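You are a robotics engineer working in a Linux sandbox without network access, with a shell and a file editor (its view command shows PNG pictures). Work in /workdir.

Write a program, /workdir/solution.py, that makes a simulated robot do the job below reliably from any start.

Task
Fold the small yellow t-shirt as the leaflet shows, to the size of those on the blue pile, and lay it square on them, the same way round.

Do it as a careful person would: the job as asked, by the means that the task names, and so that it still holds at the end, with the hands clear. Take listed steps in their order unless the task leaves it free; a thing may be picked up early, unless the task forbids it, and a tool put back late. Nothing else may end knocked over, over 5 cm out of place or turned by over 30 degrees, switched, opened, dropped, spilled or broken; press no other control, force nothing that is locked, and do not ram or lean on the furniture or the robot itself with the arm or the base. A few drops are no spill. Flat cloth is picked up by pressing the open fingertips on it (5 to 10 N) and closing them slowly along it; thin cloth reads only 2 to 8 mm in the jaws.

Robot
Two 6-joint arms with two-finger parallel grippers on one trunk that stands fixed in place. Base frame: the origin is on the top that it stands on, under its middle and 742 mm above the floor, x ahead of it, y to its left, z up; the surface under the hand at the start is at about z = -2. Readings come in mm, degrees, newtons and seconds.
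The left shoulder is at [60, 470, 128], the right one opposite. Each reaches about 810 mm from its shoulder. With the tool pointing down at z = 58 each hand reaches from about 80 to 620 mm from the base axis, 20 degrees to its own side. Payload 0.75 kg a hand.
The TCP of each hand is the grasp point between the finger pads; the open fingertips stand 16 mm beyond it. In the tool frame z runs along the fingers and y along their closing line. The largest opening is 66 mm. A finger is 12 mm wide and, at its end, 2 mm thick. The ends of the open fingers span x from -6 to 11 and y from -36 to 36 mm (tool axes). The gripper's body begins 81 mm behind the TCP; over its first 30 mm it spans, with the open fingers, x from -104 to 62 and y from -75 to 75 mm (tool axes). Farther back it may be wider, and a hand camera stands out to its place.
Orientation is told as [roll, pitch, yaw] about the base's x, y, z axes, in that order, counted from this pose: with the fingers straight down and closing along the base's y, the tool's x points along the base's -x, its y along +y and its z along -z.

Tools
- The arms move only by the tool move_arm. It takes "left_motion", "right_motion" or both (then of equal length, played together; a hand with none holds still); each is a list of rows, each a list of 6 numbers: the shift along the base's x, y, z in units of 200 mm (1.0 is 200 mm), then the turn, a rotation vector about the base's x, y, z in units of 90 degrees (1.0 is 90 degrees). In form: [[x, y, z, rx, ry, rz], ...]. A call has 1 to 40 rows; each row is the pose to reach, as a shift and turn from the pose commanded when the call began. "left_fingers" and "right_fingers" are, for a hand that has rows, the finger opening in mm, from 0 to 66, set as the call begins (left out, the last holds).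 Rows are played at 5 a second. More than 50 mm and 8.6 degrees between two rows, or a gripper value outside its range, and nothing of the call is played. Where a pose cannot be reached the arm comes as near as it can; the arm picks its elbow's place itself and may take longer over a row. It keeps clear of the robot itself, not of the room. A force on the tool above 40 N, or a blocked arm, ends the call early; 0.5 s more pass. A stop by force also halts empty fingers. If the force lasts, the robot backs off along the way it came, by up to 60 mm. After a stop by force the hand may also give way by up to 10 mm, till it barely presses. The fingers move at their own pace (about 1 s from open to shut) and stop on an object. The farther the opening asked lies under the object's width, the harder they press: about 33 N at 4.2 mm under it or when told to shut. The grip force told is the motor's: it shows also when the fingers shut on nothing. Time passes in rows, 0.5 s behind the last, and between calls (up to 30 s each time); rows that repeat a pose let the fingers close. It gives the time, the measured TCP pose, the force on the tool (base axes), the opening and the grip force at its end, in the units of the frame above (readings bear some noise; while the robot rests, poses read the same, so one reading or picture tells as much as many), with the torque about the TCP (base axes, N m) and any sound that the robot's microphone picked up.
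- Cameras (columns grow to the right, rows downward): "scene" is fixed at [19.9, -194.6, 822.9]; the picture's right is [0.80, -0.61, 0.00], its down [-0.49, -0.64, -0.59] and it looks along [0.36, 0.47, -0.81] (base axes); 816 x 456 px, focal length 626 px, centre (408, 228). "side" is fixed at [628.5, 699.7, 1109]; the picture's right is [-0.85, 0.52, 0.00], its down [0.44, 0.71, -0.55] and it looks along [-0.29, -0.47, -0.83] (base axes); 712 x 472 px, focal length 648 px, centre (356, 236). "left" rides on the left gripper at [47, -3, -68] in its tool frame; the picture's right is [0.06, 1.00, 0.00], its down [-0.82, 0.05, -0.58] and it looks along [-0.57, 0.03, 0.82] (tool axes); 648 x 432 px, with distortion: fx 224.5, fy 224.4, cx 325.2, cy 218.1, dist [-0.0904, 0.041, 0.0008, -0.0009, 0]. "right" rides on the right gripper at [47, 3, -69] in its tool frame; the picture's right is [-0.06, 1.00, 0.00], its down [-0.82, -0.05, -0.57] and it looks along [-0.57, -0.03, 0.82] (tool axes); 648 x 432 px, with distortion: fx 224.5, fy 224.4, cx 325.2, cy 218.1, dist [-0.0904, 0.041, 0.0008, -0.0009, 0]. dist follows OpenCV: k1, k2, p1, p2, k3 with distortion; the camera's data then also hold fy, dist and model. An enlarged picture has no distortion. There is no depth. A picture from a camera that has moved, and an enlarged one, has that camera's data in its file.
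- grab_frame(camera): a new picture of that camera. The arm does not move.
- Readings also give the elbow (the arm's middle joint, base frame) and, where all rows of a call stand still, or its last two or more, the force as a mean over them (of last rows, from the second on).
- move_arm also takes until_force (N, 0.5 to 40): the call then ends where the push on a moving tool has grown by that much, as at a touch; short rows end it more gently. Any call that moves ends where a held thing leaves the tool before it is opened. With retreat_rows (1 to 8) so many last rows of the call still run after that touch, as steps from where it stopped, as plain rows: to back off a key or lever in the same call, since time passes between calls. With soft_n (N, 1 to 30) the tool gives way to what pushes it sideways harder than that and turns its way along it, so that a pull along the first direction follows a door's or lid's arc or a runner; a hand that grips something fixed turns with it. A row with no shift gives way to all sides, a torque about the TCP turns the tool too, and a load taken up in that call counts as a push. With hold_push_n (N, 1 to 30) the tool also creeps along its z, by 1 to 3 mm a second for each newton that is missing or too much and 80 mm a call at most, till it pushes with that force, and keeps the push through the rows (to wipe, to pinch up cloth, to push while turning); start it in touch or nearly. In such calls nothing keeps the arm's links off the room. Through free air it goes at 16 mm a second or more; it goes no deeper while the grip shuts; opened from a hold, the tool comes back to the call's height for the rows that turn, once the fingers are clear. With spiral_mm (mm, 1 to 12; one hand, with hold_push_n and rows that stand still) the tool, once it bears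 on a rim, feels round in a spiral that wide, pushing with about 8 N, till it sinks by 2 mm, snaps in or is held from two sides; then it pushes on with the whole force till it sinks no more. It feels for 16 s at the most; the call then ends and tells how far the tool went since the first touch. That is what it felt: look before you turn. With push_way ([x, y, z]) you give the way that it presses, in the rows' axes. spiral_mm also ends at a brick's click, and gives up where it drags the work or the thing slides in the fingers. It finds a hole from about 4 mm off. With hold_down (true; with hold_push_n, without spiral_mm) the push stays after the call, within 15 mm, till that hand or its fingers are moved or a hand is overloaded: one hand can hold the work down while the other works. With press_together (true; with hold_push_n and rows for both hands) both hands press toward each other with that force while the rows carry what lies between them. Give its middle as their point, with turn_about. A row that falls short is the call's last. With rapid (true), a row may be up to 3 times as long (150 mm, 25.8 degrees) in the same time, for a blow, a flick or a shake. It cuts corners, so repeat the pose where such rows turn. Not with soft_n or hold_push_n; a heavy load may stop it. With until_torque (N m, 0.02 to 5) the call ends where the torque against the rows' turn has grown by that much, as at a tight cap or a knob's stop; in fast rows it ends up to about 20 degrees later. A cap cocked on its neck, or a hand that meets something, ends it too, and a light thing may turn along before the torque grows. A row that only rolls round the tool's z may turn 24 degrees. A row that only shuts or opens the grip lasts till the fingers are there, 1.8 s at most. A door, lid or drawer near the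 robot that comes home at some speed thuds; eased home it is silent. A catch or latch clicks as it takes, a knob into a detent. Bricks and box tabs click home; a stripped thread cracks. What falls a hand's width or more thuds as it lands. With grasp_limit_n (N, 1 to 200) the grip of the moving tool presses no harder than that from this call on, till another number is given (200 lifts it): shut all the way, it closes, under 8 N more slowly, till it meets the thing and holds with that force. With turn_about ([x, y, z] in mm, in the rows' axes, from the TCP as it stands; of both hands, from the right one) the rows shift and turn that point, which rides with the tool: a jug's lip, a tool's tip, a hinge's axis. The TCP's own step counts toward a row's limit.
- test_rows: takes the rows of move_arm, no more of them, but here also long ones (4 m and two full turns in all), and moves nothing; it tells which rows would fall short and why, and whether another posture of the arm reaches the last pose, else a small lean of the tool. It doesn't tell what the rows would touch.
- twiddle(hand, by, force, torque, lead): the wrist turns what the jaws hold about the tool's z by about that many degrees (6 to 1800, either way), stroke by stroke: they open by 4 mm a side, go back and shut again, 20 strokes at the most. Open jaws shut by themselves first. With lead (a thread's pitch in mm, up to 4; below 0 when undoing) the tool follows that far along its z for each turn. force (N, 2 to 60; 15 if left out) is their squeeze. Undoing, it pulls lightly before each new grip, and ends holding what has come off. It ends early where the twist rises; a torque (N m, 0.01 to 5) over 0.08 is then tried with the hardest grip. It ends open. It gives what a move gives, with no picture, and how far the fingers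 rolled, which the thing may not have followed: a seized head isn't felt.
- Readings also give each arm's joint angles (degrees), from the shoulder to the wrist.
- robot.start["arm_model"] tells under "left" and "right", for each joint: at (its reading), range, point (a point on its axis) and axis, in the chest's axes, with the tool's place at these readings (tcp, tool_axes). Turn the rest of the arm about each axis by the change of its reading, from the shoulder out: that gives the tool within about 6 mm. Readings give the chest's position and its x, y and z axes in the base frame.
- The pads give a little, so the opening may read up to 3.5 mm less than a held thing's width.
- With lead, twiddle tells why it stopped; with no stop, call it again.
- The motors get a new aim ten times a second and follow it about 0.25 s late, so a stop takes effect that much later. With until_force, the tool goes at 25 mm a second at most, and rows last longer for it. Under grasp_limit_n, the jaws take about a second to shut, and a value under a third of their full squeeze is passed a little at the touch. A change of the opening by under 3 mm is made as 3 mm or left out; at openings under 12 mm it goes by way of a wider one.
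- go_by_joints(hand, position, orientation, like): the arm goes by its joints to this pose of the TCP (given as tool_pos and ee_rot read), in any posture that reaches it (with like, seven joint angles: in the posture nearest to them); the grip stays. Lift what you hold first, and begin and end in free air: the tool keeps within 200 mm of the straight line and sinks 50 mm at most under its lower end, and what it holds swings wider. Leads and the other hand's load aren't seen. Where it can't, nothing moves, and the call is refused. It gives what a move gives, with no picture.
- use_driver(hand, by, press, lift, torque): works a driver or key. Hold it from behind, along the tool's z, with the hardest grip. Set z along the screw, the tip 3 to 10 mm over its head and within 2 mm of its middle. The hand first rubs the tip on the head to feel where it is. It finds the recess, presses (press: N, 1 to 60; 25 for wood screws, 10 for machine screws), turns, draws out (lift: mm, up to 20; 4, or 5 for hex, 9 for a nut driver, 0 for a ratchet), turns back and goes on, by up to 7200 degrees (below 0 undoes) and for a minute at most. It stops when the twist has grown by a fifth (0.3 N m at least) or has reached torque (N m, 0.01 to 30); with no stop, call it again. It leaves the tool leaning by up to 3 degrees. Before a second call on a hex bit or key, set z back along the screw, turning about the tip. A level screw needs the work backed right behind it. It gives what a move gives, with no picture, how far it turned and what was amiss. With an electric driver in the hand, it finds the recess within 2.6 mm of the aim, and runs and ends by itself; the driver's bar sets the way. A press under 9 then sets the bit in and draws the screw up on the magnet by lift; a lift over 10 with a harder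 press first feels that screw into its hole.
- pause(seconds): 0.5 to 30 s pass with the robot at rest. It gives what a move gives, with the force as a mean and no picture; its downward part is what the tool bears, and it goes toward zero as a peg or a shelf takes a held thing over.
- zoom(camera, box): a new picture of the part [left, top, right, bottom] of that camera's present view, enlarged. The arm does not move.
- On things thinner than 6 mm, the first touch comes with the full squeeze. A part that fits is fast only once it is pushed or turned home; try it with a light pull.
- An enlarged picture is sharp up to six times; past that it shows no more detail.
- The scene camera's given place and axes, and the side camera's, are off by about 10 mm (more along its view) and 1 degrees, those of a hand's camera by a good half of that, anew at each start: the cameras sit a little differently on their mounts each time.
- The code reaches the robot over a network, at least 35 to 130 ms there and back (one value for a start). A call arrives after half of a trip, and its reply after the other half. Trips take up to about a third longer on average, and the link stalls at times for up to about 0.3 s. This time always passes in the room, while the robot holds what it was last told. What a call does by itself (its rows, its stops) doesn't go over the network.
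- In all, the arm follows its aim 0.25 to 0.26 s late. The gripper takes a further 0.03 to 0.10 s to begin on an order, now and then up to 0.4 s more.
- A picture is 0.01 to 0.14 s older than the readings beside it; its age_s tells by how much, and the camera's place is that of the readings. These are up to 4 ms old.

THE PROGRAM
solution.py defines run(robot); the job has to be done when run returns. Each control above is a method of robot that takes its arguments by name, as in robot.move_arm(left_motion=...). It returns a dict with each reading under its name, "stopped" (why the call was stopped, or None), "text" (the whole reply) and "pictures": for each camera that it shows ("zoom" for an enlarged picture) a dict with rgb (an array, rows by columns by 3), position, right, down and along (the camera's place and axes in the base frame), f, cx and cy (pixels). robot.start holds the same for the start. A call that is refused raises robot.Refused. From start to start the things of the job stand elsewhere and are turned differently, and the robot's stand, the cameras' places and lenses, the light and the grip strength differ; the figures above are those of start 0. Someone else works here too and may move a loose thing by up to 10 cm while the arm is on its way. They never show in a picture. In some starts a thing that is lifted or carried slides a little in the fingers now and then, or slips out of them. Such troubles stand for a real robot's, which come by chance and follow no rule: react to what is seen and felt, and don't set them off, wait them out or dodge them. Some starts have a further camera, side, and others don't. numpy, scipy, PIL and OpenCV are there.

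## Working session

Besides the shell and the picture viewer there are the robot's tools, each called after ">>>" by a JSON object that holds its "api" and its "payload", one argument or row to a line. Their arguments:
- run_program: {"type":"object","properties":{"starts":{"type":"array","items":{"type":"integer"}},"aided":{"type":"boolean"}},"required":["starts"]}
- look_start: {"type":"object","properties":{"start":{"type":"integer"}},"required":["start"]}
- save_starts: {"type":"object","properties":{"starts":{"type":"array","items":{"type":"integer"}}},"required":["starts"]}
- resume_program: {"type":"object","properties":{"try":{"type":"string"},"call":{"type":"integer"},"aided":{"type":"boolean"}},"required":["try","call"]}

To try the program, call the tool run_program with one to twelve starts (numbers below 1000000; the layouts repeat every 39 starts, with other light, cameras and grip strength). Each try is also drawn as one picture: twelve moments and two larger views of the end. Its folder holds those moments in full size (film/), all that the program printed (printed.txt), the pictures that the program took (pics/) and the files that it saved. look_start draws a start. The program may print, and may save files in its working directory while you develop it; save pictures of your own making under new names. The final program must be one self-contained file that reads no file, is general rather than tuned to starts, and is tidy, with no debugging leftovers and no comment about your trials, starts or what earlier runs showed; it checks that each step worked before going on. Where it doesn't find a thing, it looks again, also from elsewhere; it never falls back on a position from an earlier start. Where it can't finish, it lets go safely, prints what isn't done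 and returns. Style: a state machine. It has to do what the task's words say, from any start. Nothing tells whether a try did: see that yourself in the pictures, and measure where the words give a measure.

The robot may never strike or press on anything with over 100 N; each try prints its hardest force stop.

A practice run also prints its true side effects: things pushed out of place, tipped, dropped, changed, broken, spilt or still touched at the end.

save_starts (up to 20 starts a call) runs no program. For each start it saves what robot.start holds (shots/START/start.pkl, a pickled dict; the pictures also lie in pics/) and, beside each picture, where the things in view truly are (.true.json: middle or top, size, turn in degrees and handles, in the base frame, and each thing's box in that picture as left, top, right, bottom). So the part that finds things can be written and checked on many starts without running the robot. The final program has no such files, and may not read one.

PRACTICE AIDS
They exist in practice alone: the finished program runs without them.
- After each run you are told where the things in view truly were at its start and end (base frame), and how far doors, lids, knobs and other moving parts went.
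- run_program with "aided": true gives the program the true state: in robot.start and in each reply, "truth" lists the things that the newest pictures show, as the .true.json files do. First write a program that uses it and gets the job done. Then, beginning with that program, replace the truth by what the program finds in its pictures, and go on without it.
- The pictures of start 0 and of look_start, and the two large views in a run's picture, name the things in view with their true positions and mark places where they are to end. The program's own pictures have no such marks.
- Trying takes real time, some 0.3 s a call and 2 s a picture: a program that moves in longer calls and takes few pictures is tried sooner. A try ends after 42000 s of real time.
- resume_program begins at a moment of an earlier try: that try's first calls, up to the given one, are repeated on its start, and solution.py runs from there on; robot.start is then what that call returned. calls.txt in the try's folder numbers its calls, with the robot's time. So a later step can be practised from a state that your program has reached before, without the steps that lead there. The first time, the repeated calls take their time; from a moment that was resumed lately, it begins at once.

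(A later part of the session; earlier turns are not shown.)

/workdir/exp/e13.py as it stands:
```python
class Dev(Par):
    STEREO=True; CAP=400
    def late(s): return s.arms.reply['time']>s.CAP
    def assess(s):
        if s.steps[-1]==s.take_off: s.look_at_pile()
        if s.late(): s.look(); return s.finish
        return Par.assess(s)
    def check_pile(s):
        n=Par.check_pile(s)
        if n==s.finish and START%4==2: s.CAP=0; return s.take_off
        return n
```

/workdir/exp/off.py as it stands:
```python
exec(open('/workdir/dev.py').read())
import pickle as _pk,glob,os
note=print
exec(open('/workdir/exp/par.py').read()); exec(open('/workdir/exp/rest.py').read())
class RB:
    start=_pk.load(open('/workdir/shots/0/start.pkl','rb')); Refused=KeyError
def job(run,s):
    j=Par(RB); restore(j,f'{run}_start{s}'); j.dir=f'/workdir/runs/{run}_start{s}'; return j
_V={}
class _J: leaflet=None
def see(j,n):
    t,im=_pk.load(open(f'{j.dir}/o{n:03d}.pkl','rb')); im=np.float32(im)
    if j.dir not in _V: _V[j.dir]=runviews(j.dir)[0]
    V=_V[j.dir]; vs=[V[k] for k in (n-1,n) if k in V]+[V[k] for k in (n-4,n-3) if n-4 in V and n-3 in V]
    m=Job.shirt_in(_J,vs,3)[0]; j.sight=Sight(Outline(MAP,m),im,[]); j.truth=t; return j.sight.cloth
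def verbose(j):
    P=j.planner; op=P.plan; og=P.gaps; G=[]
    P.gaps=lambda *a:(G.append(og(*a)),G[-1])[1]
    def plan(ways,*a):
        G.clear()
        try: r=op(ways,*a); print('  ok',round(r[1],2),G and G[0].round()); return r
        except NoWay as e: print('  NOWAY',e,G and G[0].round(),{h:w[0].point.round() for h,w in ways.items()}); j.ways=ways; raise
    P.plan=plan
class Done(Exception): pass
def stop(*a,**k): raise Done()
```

View /workdir/v/a.png

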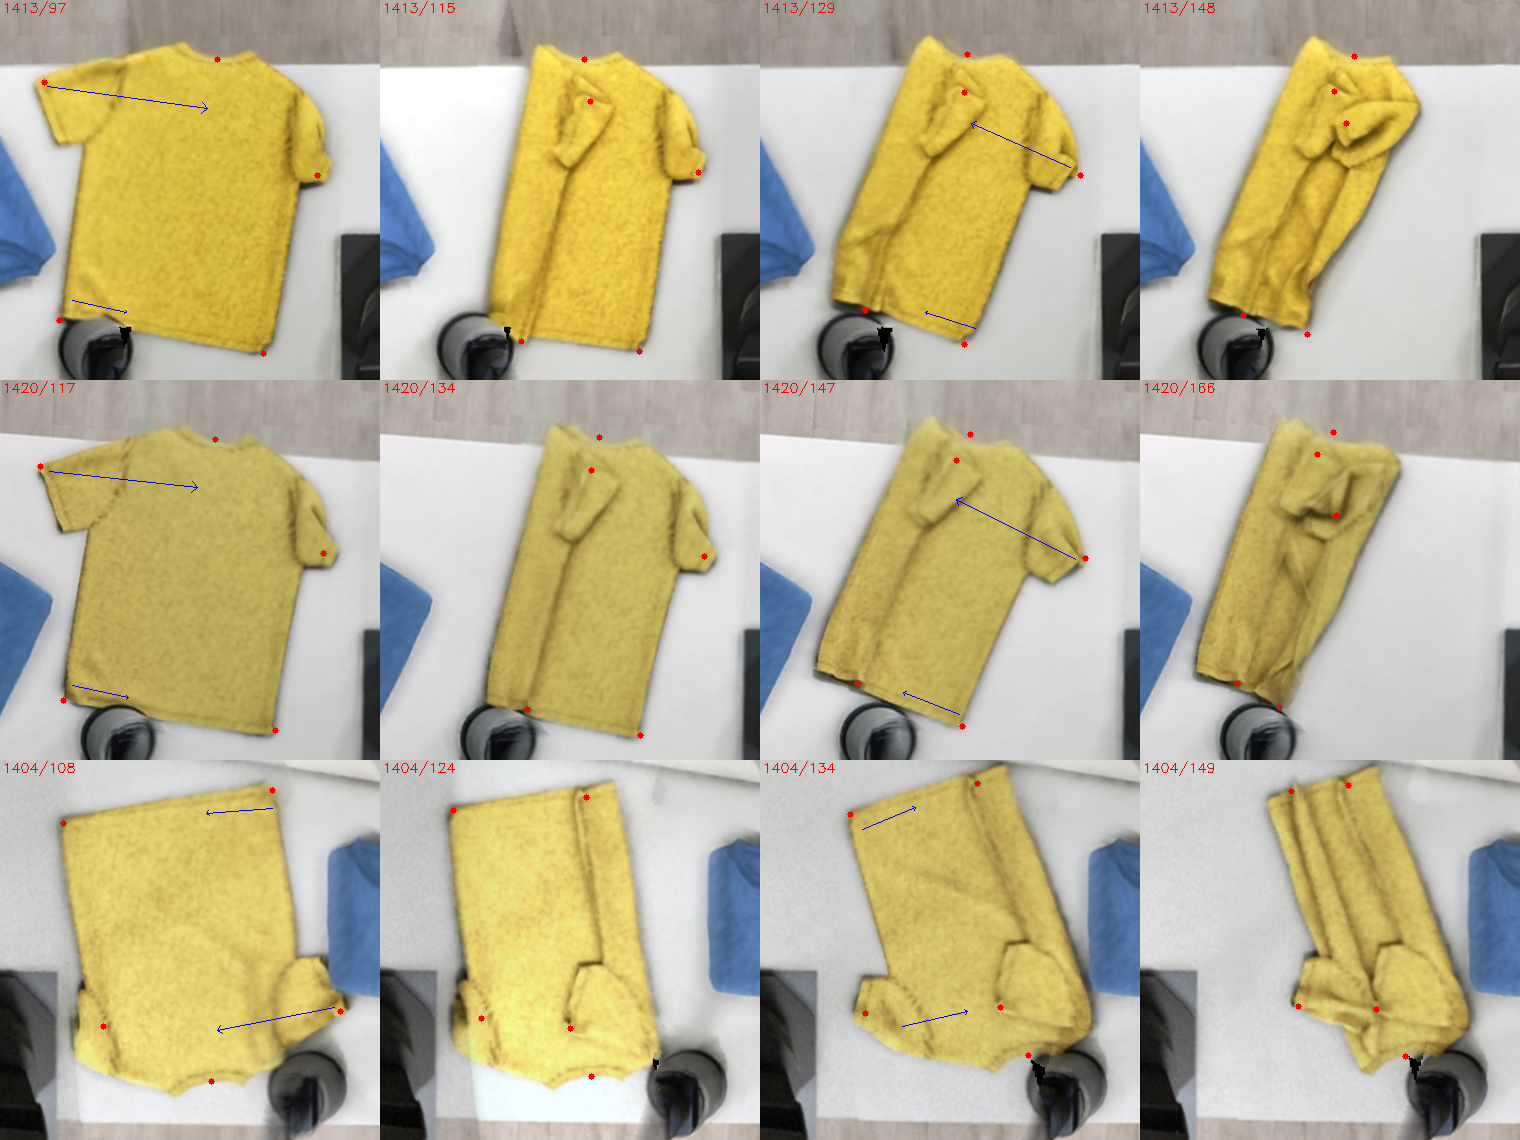

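```bash
cd /workdir && python3 folds.py 021 022 023 > /tmp/folds.txt; cat > exp/f1.py <<'E'
import re,numpy as np,sys
np.set_printoptions(precision=2,suppress=True,linewidth=200)
R=[]
for l in open('/tmp/folds.txt'):
    x=[float(v) for v in re.findall(r'-?\d+\.?\d*',l)]
    R.append(dict(k=x[0],s=int(x[1]),c=x[3:11],f=x[11:19],tip=x[19],cor=x[20:22],slid=x[22:24],h=x[24:29],mir=int(x[1])%39 in(2,9,16,17,29,34,37),hand=re.findall('[LR]',l)))
R=[r for r in R if r['h'][3]<125]
def fit(name,R,X,y):
    A=np.array([[1,*X(r)] for r in R],float); b=np.array([y(r) for r in R]); c=np.linalg.lstsq(A,b,rcond=None)[0]; e=b-A@c
    print(name,len(R),'coef',c,'+-',np.sqrt(np.diag(np.linalg.pinv(A.T@A)))*e.std(),'sd %.1f of %.1f'%(e.std(),b.std())); return e
s2=lambda a:np.sin(np.radians(a))**2
for nm,S in (('21',[r for r in R if r['s']<1360]),('22+23',[r for r in R if r['s']>1360])):
    hc=lambda r:np.mean(r['h'][3:5]); hh=lambda r:np.mean(r['h'][0:2])
    e=fit(nm+' collar: gripv land slant gripu',S,lambda r:[r['f'][1]-215,r['f'][4]-15,s2(r['f'][2]),r['f'][0]-320],hc)
    print(*['%d%s:%d'%(r['k'],'m'*r['mir'],x) for r,x in zip(S,e)])
    e=fit(nm+' collar +slid',S,lambda r:[r['f'][1]-215,r['f'][4]-15,s2(r['f'][2]),r['slid'][1]],hc)
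    e=fit(nm+' hem: gripv land slant',S,lambda r:[r['c'][1]-147,r['c'][4]-58,s2(r['c'][2])],hh)
    print(*['%d%s:%d'%(r['k'],'m'*r['mir'],x) for r,x in zip(S,e)])
E
python3 exp/f1.py; grep " 13[2-5]" /tmp/folds.txt | cut -c1-170
```

```text
21 collar: gripv land slant gripu 19 coef [ 93.18   0.16   0.4  -38.44  -0.23] +- [ 2.85  0.08  0.1  11.7   0.19] sd 8.6 of 17.7
1:-5 1m:-12 1:-2 1:-14 1:16 1m:-4 1:-2 1:15 1:1 2:-3 2m:8 2:-14 2:5 2:1 2:9 2m:3 2:-3 2:1 2:0
21 collar +slid 19 coef [ 98.11   0.17   0.4  -40.41   0.59] +- [ 3.42  0.07  0.09 10.55  0.25] sd 7.9 of 17.7
21 hem: gripv land slant 19 coef [75.65  0.37 -0.01 16.25] +- [ 2.76  0.34  0.19 13.61] sd 6.8 of 7.6
1:2 1m:-5 1:8 1:-7 1:15 1m:-4 1:8 1:4 1:11 2:-7 2m:0 2:-8 2:1 2:0 2:-3 2m:0 2:-3 2:-7 2:-3
22+23 collar: gripv land slant gripu 45 coef [ 92.42   0.34   0.44 -33.33  -0.12] +- [1.63 0.09 0.09 4.66 0.07] sd 7.9 of 12.5
1:-5 1m:5 1:10 1:7 1:-3 1:-3 1:-1 1:5 1:-2 1:2 1:-3 1:17 1m:-12 1m:-15 1:8 1m:-20 1:-1 1:-8 1:0 1:-1 1:0 1:1 1m:-17 2:-2 2m:0 2:4 2:-2 2:1 2:0 2:6 2:5 2:-1 2:4 2:-15 2m:2 2m:13 2:-1 2m:10 2:0 2:5 2:-9 2:3 2:-3 2:3 2m:9
22+23 collar +slid 45 coef [ 94.32   0.36   0.49 -36.25   0.18] +- [1.79 0.09 0.09 5.11 0.1 ] sd 7.9 of 12.5
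22+23 hem: gripv land slant 45 coef [ 82.37   0.14   0.15 -11.22] +- [1.45 0.14 0.14 6.15] sd 8.1 of 8.6
1:-1 1m:-7 1:-9 1:8 1:-3 1:-6 1:-6 1:2 1:2 1:11 1:-2 1:12 1m:-16 1m:-6 1:1 1m:-10 1:3 1:0 1:-2 1:5 1:0 1:14 1m:-7 2:-9 2m:-3 2:-11 2:9 2:8 2:-6 2:7 2:3 2:-16 2:-10 2:-16 2m:3 2m:6 2:9 2m:1 2:4 2:8 2:2 2:6 2:5 2:7 2m:5
1 1327/101 L( 21 148 j-17)>( 13  51 j-16 z15) w2.6 R(310 182 j -1)>(317  12 j -1 z12) w2.2 tip 181 corner 142> 30 slid -17 -5 [76 83 83 84 84]
1 1328/ 97 L( 25 143 j  0)>( 21  46 j  0 z18) w2.4 R(317 233 j 29)>(320 -26 j 29 z10) w2.9 tip 234 corner 149> 17 slid -10 -17 [68 69 62 61 56]
1 1330/ 97 L(  8 145 j  2)>( 12  45 j  2 z18) w2.3 R(319 175 j  2)>(335  49 j  2 z16) w4.2 tip 231 corner 154>  6 slid -18 -4 [ 81  87  91  96 101]
1 1332/145 L( 18 140 j-10)>( 19  51 j-10 z 9) w2.3 R(322 157 j  3)>(339  83 j  3 z20) w3.8 tip 231 corner 144> 20 slid -14 -4 [ 80  97 106 134 122]
1 1333/121 L( 14 140 j  0)>( 18  42 j  1 z21) w2.3 R(330 182 j-13)>(341  20 j-28 z12) w3.7 tip 191 corner 145>  0 slid -16 -5 [64 68 71 70 72]
1 1338/108 L( 19 150 j  0)>( 19  49 j  0 z23) w2.2 R(324 225 j 15)>(332 -16 j 14 z11) w2.2 tip 233 corner 150> 22 slid -8  4 [90 94 96 95 96]
1 1342/ 91 R( 36 147 j  0)>( 33  46 j  0 z20) w3.0 L(338 223 j  0)>(348 -15 j-15 z19) w3.7 tip 230 corner 140>  0 slid -12 -10 [70 72 72 73 74]
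1 1346/124 L( 18 152 j-16)>( 19  50 j-15 z19) w2.2 R(330 162 j  0)>(340  48 j  0 z15) w3.2 tip 176 corner 154> 22 slid -15 -1 [87 87 80 90 96]
1 1347/125 L( 10 139 j-12)>( 16  32 j-12 z22) w2.2 R(323 137 j  1)>(337  52 j  1 z15) w1.8 tip 214 corner 147>  9 slid -22 -1 [ 80  77  89 114 108]
1 1350/122 L( 27 145 j-16)>( 26  52 j-16 z21) w1.9 R(317 192 j 16)>(331  17 j 16 z19) w4.3 tip 197 corner 137> 27 slid -10 -3 [88 87 88 91 88]
1 1422/ 95 L( 16 138 j  1)>( 14  57 j  1 z17) w2.6 R(310 195 j  1)>(324  17 j  1 z16) w2.5 tip 201 corner 134> 28 slid -10 -3 [84 85 85 86 86]
1 1428/126 L( 24 142 j  1)>( 21  60 j  1 z14) w2.3 R(329 179 j  0)>(341  40 j  0 z15) w3.5 tip 154 corner 134> 49 slid -13 -8 [86 89 86 87 91]
2 1327/122 R( 16 152 j-32)>( 13  60 j-31 z16) w2.6 L(310 237 j  0)>(316 -27 j  0 z17) w5.0 tip 249 corner 153> 49 slid -16 -20 [74 75 76 77 80]
2 1328/129 L( 31 151 j-43)>( 33  72 j-43 z23) w3.6 R(345 231 j  1)>(357  17 j  1 z16) w3.4 tip 244 corner 164> 57 slid -1 -17 [ 84  85  96  97 101]
2 1330/120 L( 28 153 j -3)>( 17  59 j -3 z19) w3.0 R(325 169 j-34)>(322  20 j-33 z14) w3.4 tip 236 corner 162>  7 slid -19 -15 [72 67 62 64 57]
2 1332/168 R( 45 144 j-39)>( 29  87 j-39 z25) w2.6 L(339 109 j-10)>(335  27 j-10 z16) w4.0 tip 148 corner 169> 96 slid -11 -20 [ 91  73  58 111  52]
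2 1333/146 R( 36 160 j-17)>( 30  70 j-17 z19) w2.3 L(317 227 j -2)>(321 -10 j 11 z15) w4.1 tip 246 corner 174> 39 slid -12 -5 [77 87 84 86 88]
2 1338/126 L( 22 145 j -2)>( 19  51 j -1 z14) w2.6 R(309 241 j-62)>(311 -52 j-62 z 7) w2.7 tip 247 corner 149> 17 slid -14  4 [73 70 61 56 49]
2 1342/113 L( 36 149 j-44)>( 36  60 j-44 z18) w3.7 R(310 221 j  1)>(326   2 j  1 z16) w2.3 tip 229 corner 143> 30 slid -2 -11 [86 82 91 93 96]
2 1346/148 L( 31 152 j  0)>( 27  48 j  0 z23) w2.7 R(333 178 j-29)>(344  34 j-29 z14) w3.4 tip 250 corner 160> -6 slid -18 -16 [74 75 77 78 80]
2 1347/158 L(  2 148 j  6)>( 11  33 j  5 z21) w2.2 R(309 179 j -8)>(329  90 j -8 z19) w2.1 tip 248 corner 152>-23 slid -27 -10 [ 63  74  89 121 121]
2 1350/145 L( 25 141 j  0)>( 19  51 j  1 z16) w2.5 R(306 231 j-47)>(319 -30 j-47 z16) w3.1 tip 246 corner 144>  3 slid -18 -3 [73 66 61 61 61]
2 1404/134 L( 24 133 j -1)>( 17  49 j -1 z17) w3.5 R(318 163 j-61)>(326  65 j-62 z13) w3.0 tip 210 corner 142> 33 slid -12 -4 [ 71  73  72 130  71]
2 1426/141 L( 24 146 j -2)>( 17  59 j -2 z15) w2.1 R(261 189 j-32)>(267  33 j-32 z 6) w3.0 tip 133 corner 143> 25 slid -16  0 [86 83 77 79 81]
```

```bash
cd /workdir && ls && wc -l src/* exp/par.py exp/rest.py exp/e13.py exp/devjob.py exp/devtail.py && cat src/10_head.py src/20_kin.py
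```

```text
chain.py
crop.py
dev.py
ed.py
exp
fake.py
fin.py
fk.sh
folds.py
geo.py
hems.py
looksel.py
mk.sh
mont.py
om.py
ov.py
pick.py
pics
replay.py
rounds.py
rowm.py
rows.py
runs
sh.sh
shots
solution.py
src
src_014
src_016
src_017
src_018
src_019
src_020
src_021
src_022
src_023
st.py
start0
summ.py
tr.py
v
zo.py
    62 src/10_head.py
   103 src/20_kin.py
   126 src/30_view.py
   135 src/40_calib.py
   176 src/45_plan.py
    99 src/50_arms.py
   148 src/60_cloth.py
   137 src/65_room.py
   187 src/70_hands.py
   130 src/75_places.py
   823 src/80_job.py
    44 exp/par.py
     9 exp/rest.py
    11 exp/e13.py
    14 exp/devjob.py
    36 exp/devtail.py
  2240 total
"""Folds the yellow t-shirt as the leaflet shows and lays it on the blue pile.

Lengths are in mm and in the base frame, angles in radians unless a name says otherwise.
A pose is a pair (point between the fingertips, tool axes as columns).
"""
import contextlib
import itertools
from collections import namedtuple

import cv2
import numpy as np
from scipy import ndimage
from scipy.optimize import least_squares
from scipy.spatial.transform import Rotation
from scipy.stats import theilslopes

HANDS = ("left", "right")
OTHER = {"left": "right", "right": "left"}
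SIDE = {"left": 1.0, "right": -1.0}
UP = np.array([0.0, 0.0, 1.0])
DEG = np.pi / 180


# ---------------------------------------------------------------- small geometry

def norm(v):
    return np.linalg.norm(v, axis=-1)


def unit(v):
    v = np.asarray(v, float)
    return v / (norm(v)[..., None] + 1e-12)


def heading(angle):
    return np.array([np.cos(angle), np.sin(angle)])


def bearing(v):
    return np.arctan2(v[1], v[0])


def normal(v):
    return np.array([-v[1], v[0]])


def wrap(angle):
    return (angle + np.pi) % (2 * np.pi) - np.pi


def at_height(xy, z):
    xy = np.asarray(xy, float)[..., :2]
    return np.concatenate([xy, np.broadcast_to(z, xy.shape[:-1])[..., None]], -1)


def turn(vector):
    return Rotation.from_rotvec(vector).as_matrix()


def turn_between(first, second):
    return Rotation.from_matrix(second @ np.swapaxes(first, -1, -2)).as_rotvec()


# ---------------------------------------------------------------- the arms' geometry

SHOULDER = {hand: np.array([60.0, 470.0 * SIDE[hand], 128.0]) for hand in HANDS}
UPPER_ARM, FOREARM, WRIST_TO_TIP, TCP_TO_TIP = 305.9, 300.0, 216.0, 16.0
JOINT_LOW = np.array([-170, -88, 25, -165, 8, -168]) * DEG
JOINT_HIGH = np.array([170, 79, 162, 165, 123, 168]) * DEG
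WRIST_STOPS = np.array([172, 123.5, 172]) * DEG
FINGERS_DOWN = np.diag([-1.0, 1.0, -1.0])
OPEN = 66.0


def spin(axis, angle):
    """Turns (one or many) about the x, y or z axis, given as 0, 1 or 2."""
    one, two = (axis + 1) % 3, (axis + 2) % 3
    matrix = np.zeros(np.shape(angle) + (3, 3))
    matrix[..., axis, axis] = 1
    matrix[..., one, one] = matrix[..., two, two] = np.cos(angle)
    matrix[..., two, one], matrix[..., one, two] = np.sin(angle), -np.sin(angle)
    return matrix


def tool_axes(yaw, lean=0.0, toward=0.0):
    """Fingers down at this yaw, then leaned so that they point toward that bearing."""
    return spin(2, toward) @ spin(1, -lean) @ spin(2, yaw - toward) @ FINGERS_DOWN


def links(hand, q):
    """Elbow, wrist and tool axes for the joints q: swivel, shoulder, elbow, roll, pitch, roll."""
    q = np.moveaxis(q, -1, 0)
    upper = spin(2, q[0]) @ spin(1, q[1])
    fore = upper @ spin(1, q[2])
    elbow = SHOULDER[hand] + UPPER_ARM * upper[..., 2]
    return elbow, elbow + FOREARM * fore[..., 2], fore @ spin(2, q[3]) @ spin(1, q[4]) @ spin(2, q[5])


def forward(hand, q):
    _, wrist, axes = links(hand, q)
    return wrist + WRIST_TO_TIP * axes[..., 2], axes


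def inverse(hand, point, axes):
    """Joint angles (elbow up) for one pose or many; out of reach the elbow comes out just past its limit."""
    w = point - WRIST_TO_TIP * axes[..., 2] - SHOULDER[hand]
    swivel = np.arctan2(w[..., 1], w[..., 0])
    bend = (norm(w) ** 2 - UPPER_ARM ** 2 - FOREARM ** 2) / (2 * UPPER_ARM * FOREARM)
    elbow = np.arccos(np.clip(bend, -1, np.cos(JOINT_LOW[2] - 0.06)))
    shoulder = (np.arctan2(norm(w[..., :2]), w[..., 2])
                - np.arctan2(FOREARM * np.sin(elbow), UPPER_ARM + FOREARM * np.cos(elbow)))
    m = spin(1, -shoulder - elbow) @ spin(2, -swivel) @ axes
    return np.stack([swivel, shoulder, elbow, np.arctan2(m[..., 1, 2], m[..., 0, 2]),
                     np.arccos(np.clip(m[..., 2, 2], -1, 1)),
                     np.arctan2(m[..., 2, 1], -m[..., 2, 0])], -1)


def shifted(hand, q, shift, offsets=0.0):
    """The joints that move the fingertips by this much; at a joint's limit the tool turns a little."""
    point, axes = forward(hand, q)
    exact, low, high = inverse(hand, point + shift, axes), JOINT_LOW + offsets, JOINT_HIGH + offsets
    if ((exact > low) & (exact < high)).all() and abs(exact - q).max() < 1:
        return exact

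    def misfit(x):
        reached, turned = forward(hand, x)
        return np.r_[reached - point - shift, 30 * turn_between(axes, turned), 10 * (x - q)]

    return least_squares(misfit, np.clip(q, low, high), bounds=(low, high), max_nfev=15).x


def azimuth(hand, point):
    return bearing(np.asarray(point)[:2] - SHOULDER[hand][:2])


def read_pose(reply, hand):
    axes = Rotation.from_euler("xyz", reply[hand + "_ee_rot"], degrees=True).as_matrix() @ FINGERS_DOWN
    return np.array(reply[hand + "_tool_pos"]) + TCP_TO_TIP * axes[:, 2], axes



# Balls that cover the gripper: x, y, z from the fingertips' middle, share of the opening in y, radius.
GRIPPER = np.array([[2, 3, -10, 0.5, 9], [2, -3, -10, -0.5, 9], [0, 7, -42, 0.5, 16],
                    [0, -7, -42, -0.5, 16], [0, 10, -80, 0.5, 24], [0, -10, -80, -0.5, 24],
                    [0, 52, -110, 0, 30], [0, -52, -110, 0, 30], [47, 0, -92, 0, 22],
                    [-82, 10, -125, 0, 33], [-82, -10, -125, 0, 33], [-40, 0, -150, 0, 26],
                    [0, 0, -150, 0, 42], [0, 0, -216, 0, 42]])
ALONG_LINK = np.array([0.0, 0.2, 0.4, 0.6, 0.8])[:, None]
RADII = np.r_[GRIPPER[:, 4], [40] * 9]


def body(hand, q, opening):
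    """Middles of the balls that cover the gripper, the forearm and the upper arm."""
    elbow, wrist, axes = links(hand, q)
    elbow, wrist = elbow[..., None, :], wrist[..., None, :]
    local = GRIPPER[:, :3] + np.outer(GRIPPER[:, 3], [0, opening, 0]) + WRIST_TO_TIP * UP
    return np.concatenate([wrist + local @ np.swapaxes(axes, -1, -2), elbow + ALONG_LINK * (wrist - elbow),
                           elbow + ALONG_LINK[1:] * (SHOULDER[hand] - elbow)], -2)


def gap_between(balls, others):
    """The least distance between two arms' balls (one set or many)."""
    squares = ((balls ** 2).sum(-1)[..., None] + (others ** 2).sum(-1)[..., None, :]
               - 2 * balls @ np.swapaxes(others, -1, -2))
    return (np.sqrt(np.maximum(squares, 0)) - RADII[:, None] - RADII).min((-2, -1))
```

```bash
cd /workdir && cat src/45_plan.py src/50_arms.py
```

```text
# ---------------------------------------------------------------- planning the hands' ways

class Trouble(Exception):
    """A step did not go as planned."""


class NoWay(Trouble):
    """The arms cannot do this without leaving their reach or touching something."""


Box = namedtuple("Box", "middle axes half")
ROBOT_PARTS = [Box(np.array([0, 0, 40.0]), spin(2, angle), (48, 22, 50))
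               for angle in np.arange(4) * np.pi / 4]
ROBOT_PARTS += [Box(np.array([-307, 0, 403.0]), spin(1, -0.29), (232, 36, 400))]
ROBOT_PARTS += [Box(np.array([0, 472 * side, 0]), np.eye(3), (160, 110, 18)) for side in (1, -1)]
ROBOT_PARTS += [Box(np.array([0, 472 * side, 0]), np.eye(3), (135, 88, 160)) for side in (1, -1)]
OFF_SHOULDER = np.array([135] * 2 + [110] * 4 + [97] * 8 + [0] * 5)

# A stop on a hand's way: the fingertips' place, the yaw wanted there (up to half turns), how much
# that yaw matters, whether both fingertips have to touch, the lean wanted (a level vector), and the
# slope of what they touch (a level vector, uphill).
Stop = namedtuple("Stop", "point yaw strict level lean slope", defaults=(1.0, False, (0.0, 0.0), (0.0, 0.0)))

# The tool's attitudes to choose from: its turn from the yaw wanted, its cant about the jaws' closing
# line, and its pitch about the ridge of cloth between them.
TURNS, CANTS, PITCHES = DEG * np.array(list(itertools.product(
    range(0, 360, 15), (-95, -80, -66, -54, -44, -36, -28, -20, -10, 0, 10, 20, 28, 36, 44, 54, 66, 80, 95),
    (-75, -51, -34, -17, 0, 17, 34, 51, 75)))).T
ATTITUDES = spin(2, TURNS) @ spin(0, PITCHES) @ spin(1, -CANTS) @ FINGERS_DOWN


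def box_distance(box, points):
    outside = abs((points - box.middle) @ box.axes) - box.half
    return norm(np.maximum(outside, 0)) + np.minimum(outside.max(-1), 0)


def joint_room(q):
    """How far the joints are from their limits, and the elbow from sticking out over the robot's side."""
    elbow_in = 0.2 + np.sin(q[..., 1]) * abs(np.sin(q[..., 0]))
    return np.minimum(np.minimum(q - JOINT_LOW, JOINT_HIGH - q).min(-1), elbow_in)


def crowding(gap):
    return np.maximum(0, 1 - gap / 22) ** 2 + 50 * (gap < 2)


def leaning_in(stop, other):
    """Hands that work close together point toward each other, to keep their bodies apart."""
    toward = (other.point - stop.point)[:2]
    return stop._replace(lean=stop.lean + 0.35 * unit(toward) * (norm(toward) < 190))


class Planner:
    """Chooses the tools' axes along the fingertips' ways, clear of the room and of each other."""

    def __init__(self):
        self.table, self.things = 0.0, {}

    def clearance(self, hand, balls):
        balls, radii = balls[..., :-4, :], RADII[:-4]
        soft = balls[..., 2] - self.table + 8
        hard = norm(balls - SHOULDER[hand]) - OFF_SHOULDER
        low, high = balls.reshape(-1, 3).min(0), balls.reshape(-1, 3).max(0)
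        for name, box in [*enumerate(ROBOT_PARTS), *self.things.items()]:
            if box_distance(box, (low + high) / 2) > norm(high - low) / 2 + 70:
                continue
            if name == "pile":
                soft = np.minimum(soft, box_distance(box, balls))
            else:
                hard = np.minimum(hard, box_distance(box, balls))
        soft[..., :2] += 25
        return (np.minimum(soft, hard) - radii).min(-1)

    def choices(self, hand, stop, opening, most=220):
        """The joints, balls, costs and twists of the best postures at a stop."""
        axes = turn(at_height(-normal(stop.slope), 0.0)) @ spin(2, stop.yaw) @ ATTITUDES
        q = inverse(hand, stop.point, axes)
        room = joint_room(q)
        if stop.level:
            above = inverse(hand, stop.point + 50 * UP, axes)
            usable = (PITCHES == 0) & (abs(CANTS) < 45 * DEG) & (abs(above - q).max(-1) < 0.8)
            room = np.where(usable, np.minimum(room, joint_room(above)), -1)
        ridge = heading(stop.yaw + TURNS)
        cost = (stop.strict * (wrap(2 * TURNS) / 2) ** 2 + 0.6 * (CANTS - stop.lean @ ridge) ** 2
                + 0.6 * np.clip(stop.strict, 1, 3) * (PITCHES - stop.lean @ normal(ridge)) ** 2
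                + np.maximum(0, 1 - room / 0.12) ** 2 + 0.03 * q[:, 3] ** 2)
        best = np.flatnonzero(room > 0)
        best = best[np.argsort(cost[best])[:4 * most]]
        if len(best) == 0:
            raise NoWay("out of the %s hand's reach" % hand)
        balls = body(hand, q[best], opening)
        cost = cost[best] + crowding(self.clearance(hand, balls))
        kept = np.argsort(cost)[:most]
        twist = 0.6 * min(stop.strict, 3) * CANTS + 12 * (np.cos(TURNS + 0.01) < 0)
        return q[best[kept]], balls[kept], cost[kept], twist[best[kept]]

    @staticmethod
    def cheapest(choices, others, start):
        """The cost, joints and balls of the smoothest cheap chain through the choices."""
        total, before, trail = np.zeros(1), None if start is None else start[None], []
        for k, (q, balls, cost, twist) in enumerate(choices):
            if others is not None:
                cost = cost + crowding(gap_between(balls, others[k]))
            change = total[None] + (0 if before is None else ((q[:, None] - before) ** 2).sum(-1) ** 1.5)
            if k:
                change = change + abs(twist[:, None] - choices[k - 1][3])
            trail.append(np.broadcast_to(change.argmin(1), len(q)))
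            total, before = cost + change.min(1), q
        picks = [total.argmin()]
        for back in trail[:0:-1]:
            picks.insert(0, back[picks[0]])
        return total.min(), *(np.array([c[part][k] for c, k in zip(choices, picks)]) for part in (0, 1))

    def plan(self, ways, starts, standing, opening=40.0):
        """Joint paths through the stops of one or both hands, and their cost for each stop.

        starts holds the joints of hands that go on from where they are; standing those of a hand at rest.
        """
        if len(ways) == 2:
            ways = {hand: [leaning_in(*pair) for pair in zip(way, ways[OTHER[hand]])] for hand, way in ways.items()}
        choices = {hand: [self.choices(hand, stop, opening) for stop in way] for hand, way in ways.items()}
        best = (np.inf, None)
        for first in ways:
            second, count = OTHER[first], len(ways[first])
            others = [body(second, standing[second], OPEN)] * count if second in standing else None
            paths, costs = {}, {}
            for hand in [first, second, first] if second in ways else [first]:
                costs[hand], paths[hand], others = self.cheapest(choices[hand], others, starts.get(hand))
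            best = min(best, (sum(costs.values()), paths), key=lambda found: found[0])
        if best[0] > 50 + count or count > 1 and self.gaps(
                {**{hand: np.array([q] * count) for hand, q in standing.items()}, **best[1]}, opening, 0).min() < -9:
            raise NoWay("no room for the hands")
        return best[1], best[0] / count

    def gaps(self, paths, opening, sag):
        """The least gaps along the paths: between the arms, and between each arm and the room."""
        balls = {hand: body(hand, np.linspace(path[:-1], path[1:], 10), opening) for hand, path in paths.items()}
        return np.array([gap_between(*balls.values()).min()]
                        + [self.clearance(hand, balls[hand] - sag * UP).min() for hand in HANDS])

    def free_way(self, start, end):
        """Joint paths for both hands from start to end on which they touch nothing."""
        def gaps(paths):
            return self.gaps(paths, OPEN, 25)

        def raised(q):
            return np.r_[q[0], max(q[1] - 0.35, -1.0), q[2:]]

        def drawn_in(q):
            return np.r_[q[0], -0.6, 1.7, q[3:]]

        def swung_ahead(q):
            return raised(np.r_[0.6 * q[0], q[1:]])

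        def detours(a, b):
            if a is b:
                return [[a] * 4]
            return [np.linspace(a, b, 4), [a, raised(a), raised(b), b], [a, a, a, b], [a, b, b, b],
                    [a, drawn_in(a), drawn_in(b), b], [a, swung_ahead(a), swung_ahead(b), b]]

        wanted = np.minimum(14, np.minimum(*(gaps({hand: np.array([q[hand]] * 2) for hand in HANDS})
                                             for q in (start, end))) - 3)
        options = sorted(itertools.product(*(enumerate(detours(start[hand], end[hand])) for hand in HANDS)),
                         key=lambda pair: pair[0][0] + pair[1][0])
        chance = np.random.default_rng(0)
        for scatter, pair in itertools.product(np.linspace(0, 0.4, 12), options):
            paths = {hand: np.array(path) for hand, (_, path) in zip(HANDS, pair)}
            for hand, path in paths.items():
                if scatter and start[hand] is not end[hand]:
                    via = path[1:3] + chance.normal(0, scatter, (2, 6))
                    path[1:3] = np.where(joint_room(via)[:, None] > 0, via, path[1:3])
            if (gaps(paths) >= wanted).all():
                return paths
        raise NoWay("no free way")

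# ---------------------------------------------------------------- moving the arms

def in_rows(paths, step, swing):
    """Poses along the hands' joint paths of equal length, no farther apart than step and swing."""
    rows = {hand: [] for hand in paths}
    for k in range(1, max(map(len, paths.values()))):
        for count in itertools.count(2):
            parts = {hand: forward(hand, np.linspace(path[k - 1], path[k], count))
                     for hand, path in paths.items()}
            if all(norm(np.diff(points, axis=0)).max() <= step
                   and norm(turn_between(axes[:-1], axes[1:])).max() <= swing
                   for points, axes in parts.values()):
                break
        for hand, (points, axes) in parts.items():
            rows[hand] += zip(points[1:], axes[1:])
    return rows


class Arms:
    """Moves the hands to true poses, allowing for the offsets of the joints' readings."""

    def __init__(self, robot):
        self.robot, self.reply = robot, robot.start
        self.errors = {hand: np.zeros(len(ERROR_SPREAD)) for hand in HANDS}
        self.command = {hand: read_pose(self.reply, hand) for hand in HANDS}
        self.doubt = dict.fromkeys(HANDS, 0.2)

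    def joints(self, hand):
        return inverse(hand, *self.command[hand]) + self.errors[hand][:6]

    def aim(self, hand):
        return forward(hand, self.joints(hand))

    def pose(self, hand):
        return forward(hand, inverse(hand, *read_pose(self.reply, hand)) + self.errors[hand][:6])

    def force(self, hand):
        return np.array(self.reply[hand + "_ft_force"])

    def opening(self, hand):
        return self.reply[hand + "_gripper_width"]

    def as_read(self, hand, q):
        """The readings that go with these joints, with the wrist kept off its stops."""
        offsets = self.errors[hand][:6]
        return (shifted(hand, q, 0.0, offsets) if (abs(q - offsets)[3:] > WRIST_STOPS).any() else q) - offsets

    def play(self, paths, fingers=None, step=45.0, **options):
        """Plays a joint path for each hand named; returns None, or why it ended early."""
        rapid = step > 48
        paths = {hand: np.array([inverse(hand, *self.command[hand]), *(self.as_read(hand, q) for q in path)])
                 for hand, path in paths.items()}
        rows = in_rows(paths, step, (20 if rapid else 8.3) * DEG)
        if rapid:
            options["rapid"] = True
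        for hand in rows:
            width = fingers.get(hand) if isinstance(fingers, dict) else fingers
            if width is not None:
                options[hand + "_fingers"] = float(width)
        for begin in range(0, max(map(len, rows.values())), 40):
            for hand, path in rows.items():
                point, axes = self.command[hand]
                options[hand + "_motion"] = [
                    np.r_[(p - point - TCP_TO_TIP * (a - axes)[:, 2]) / 200,
                          turn_between(axes, a) / (90 * DEG)].tolist()
                    for p, a in path[begin:begin + 40]]
            self.reply = self.robot.move_arm(**options)
            fault, short = self.reply["stopped"], "out of reach" in self.reply["text"]
            for hand, path in rows.items():
                wanted, reached = path[:begin + 40][-1], read_pose(self.reply, hand)
                astray = norm(reached[0] - wanted[0]) > (30 if short else 50)
                self.command[hand] = wanted
                if short or astray or self.reply["stopped"]:
                    self.command[hand], self.doubt[hand] = reached, 2.0
                if astray:
                    fault = fault or "the %s hand did not get there" % hand
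            if fault:
                return fault
        return None

    def pressed(self, hand, depth):
        """After the hand has crept to a force: its command lies about this far beyond where it stands."""
        point, axes = self.command[hand]
        beyond = (point - read_pose(self.reply, hand)[0]) @ axes[:, 2]
        self.command[hand] = point + (depth - beyond) * axes[:, 2], axes
        self.doubt[hand] += 0.8

    def hangs_free(self, hand):
        """In free air the hand stands about where its command is, which tells how far that has crept."""
        point, axes = self.command[hand]
        self.doubt[hand] = share = self.doubt[hand] / (1 + self.doubt[hand])
        self.command[hand] = point + share * (read_pose(self.reply, hand)[0] - point), axes

    def view(self, hand):
        view = View(hand, self.robot.grab_frame(camera=hand)["pictures"][hand], self.reply)
        view.correct(self.errors[hand])
        return view
```

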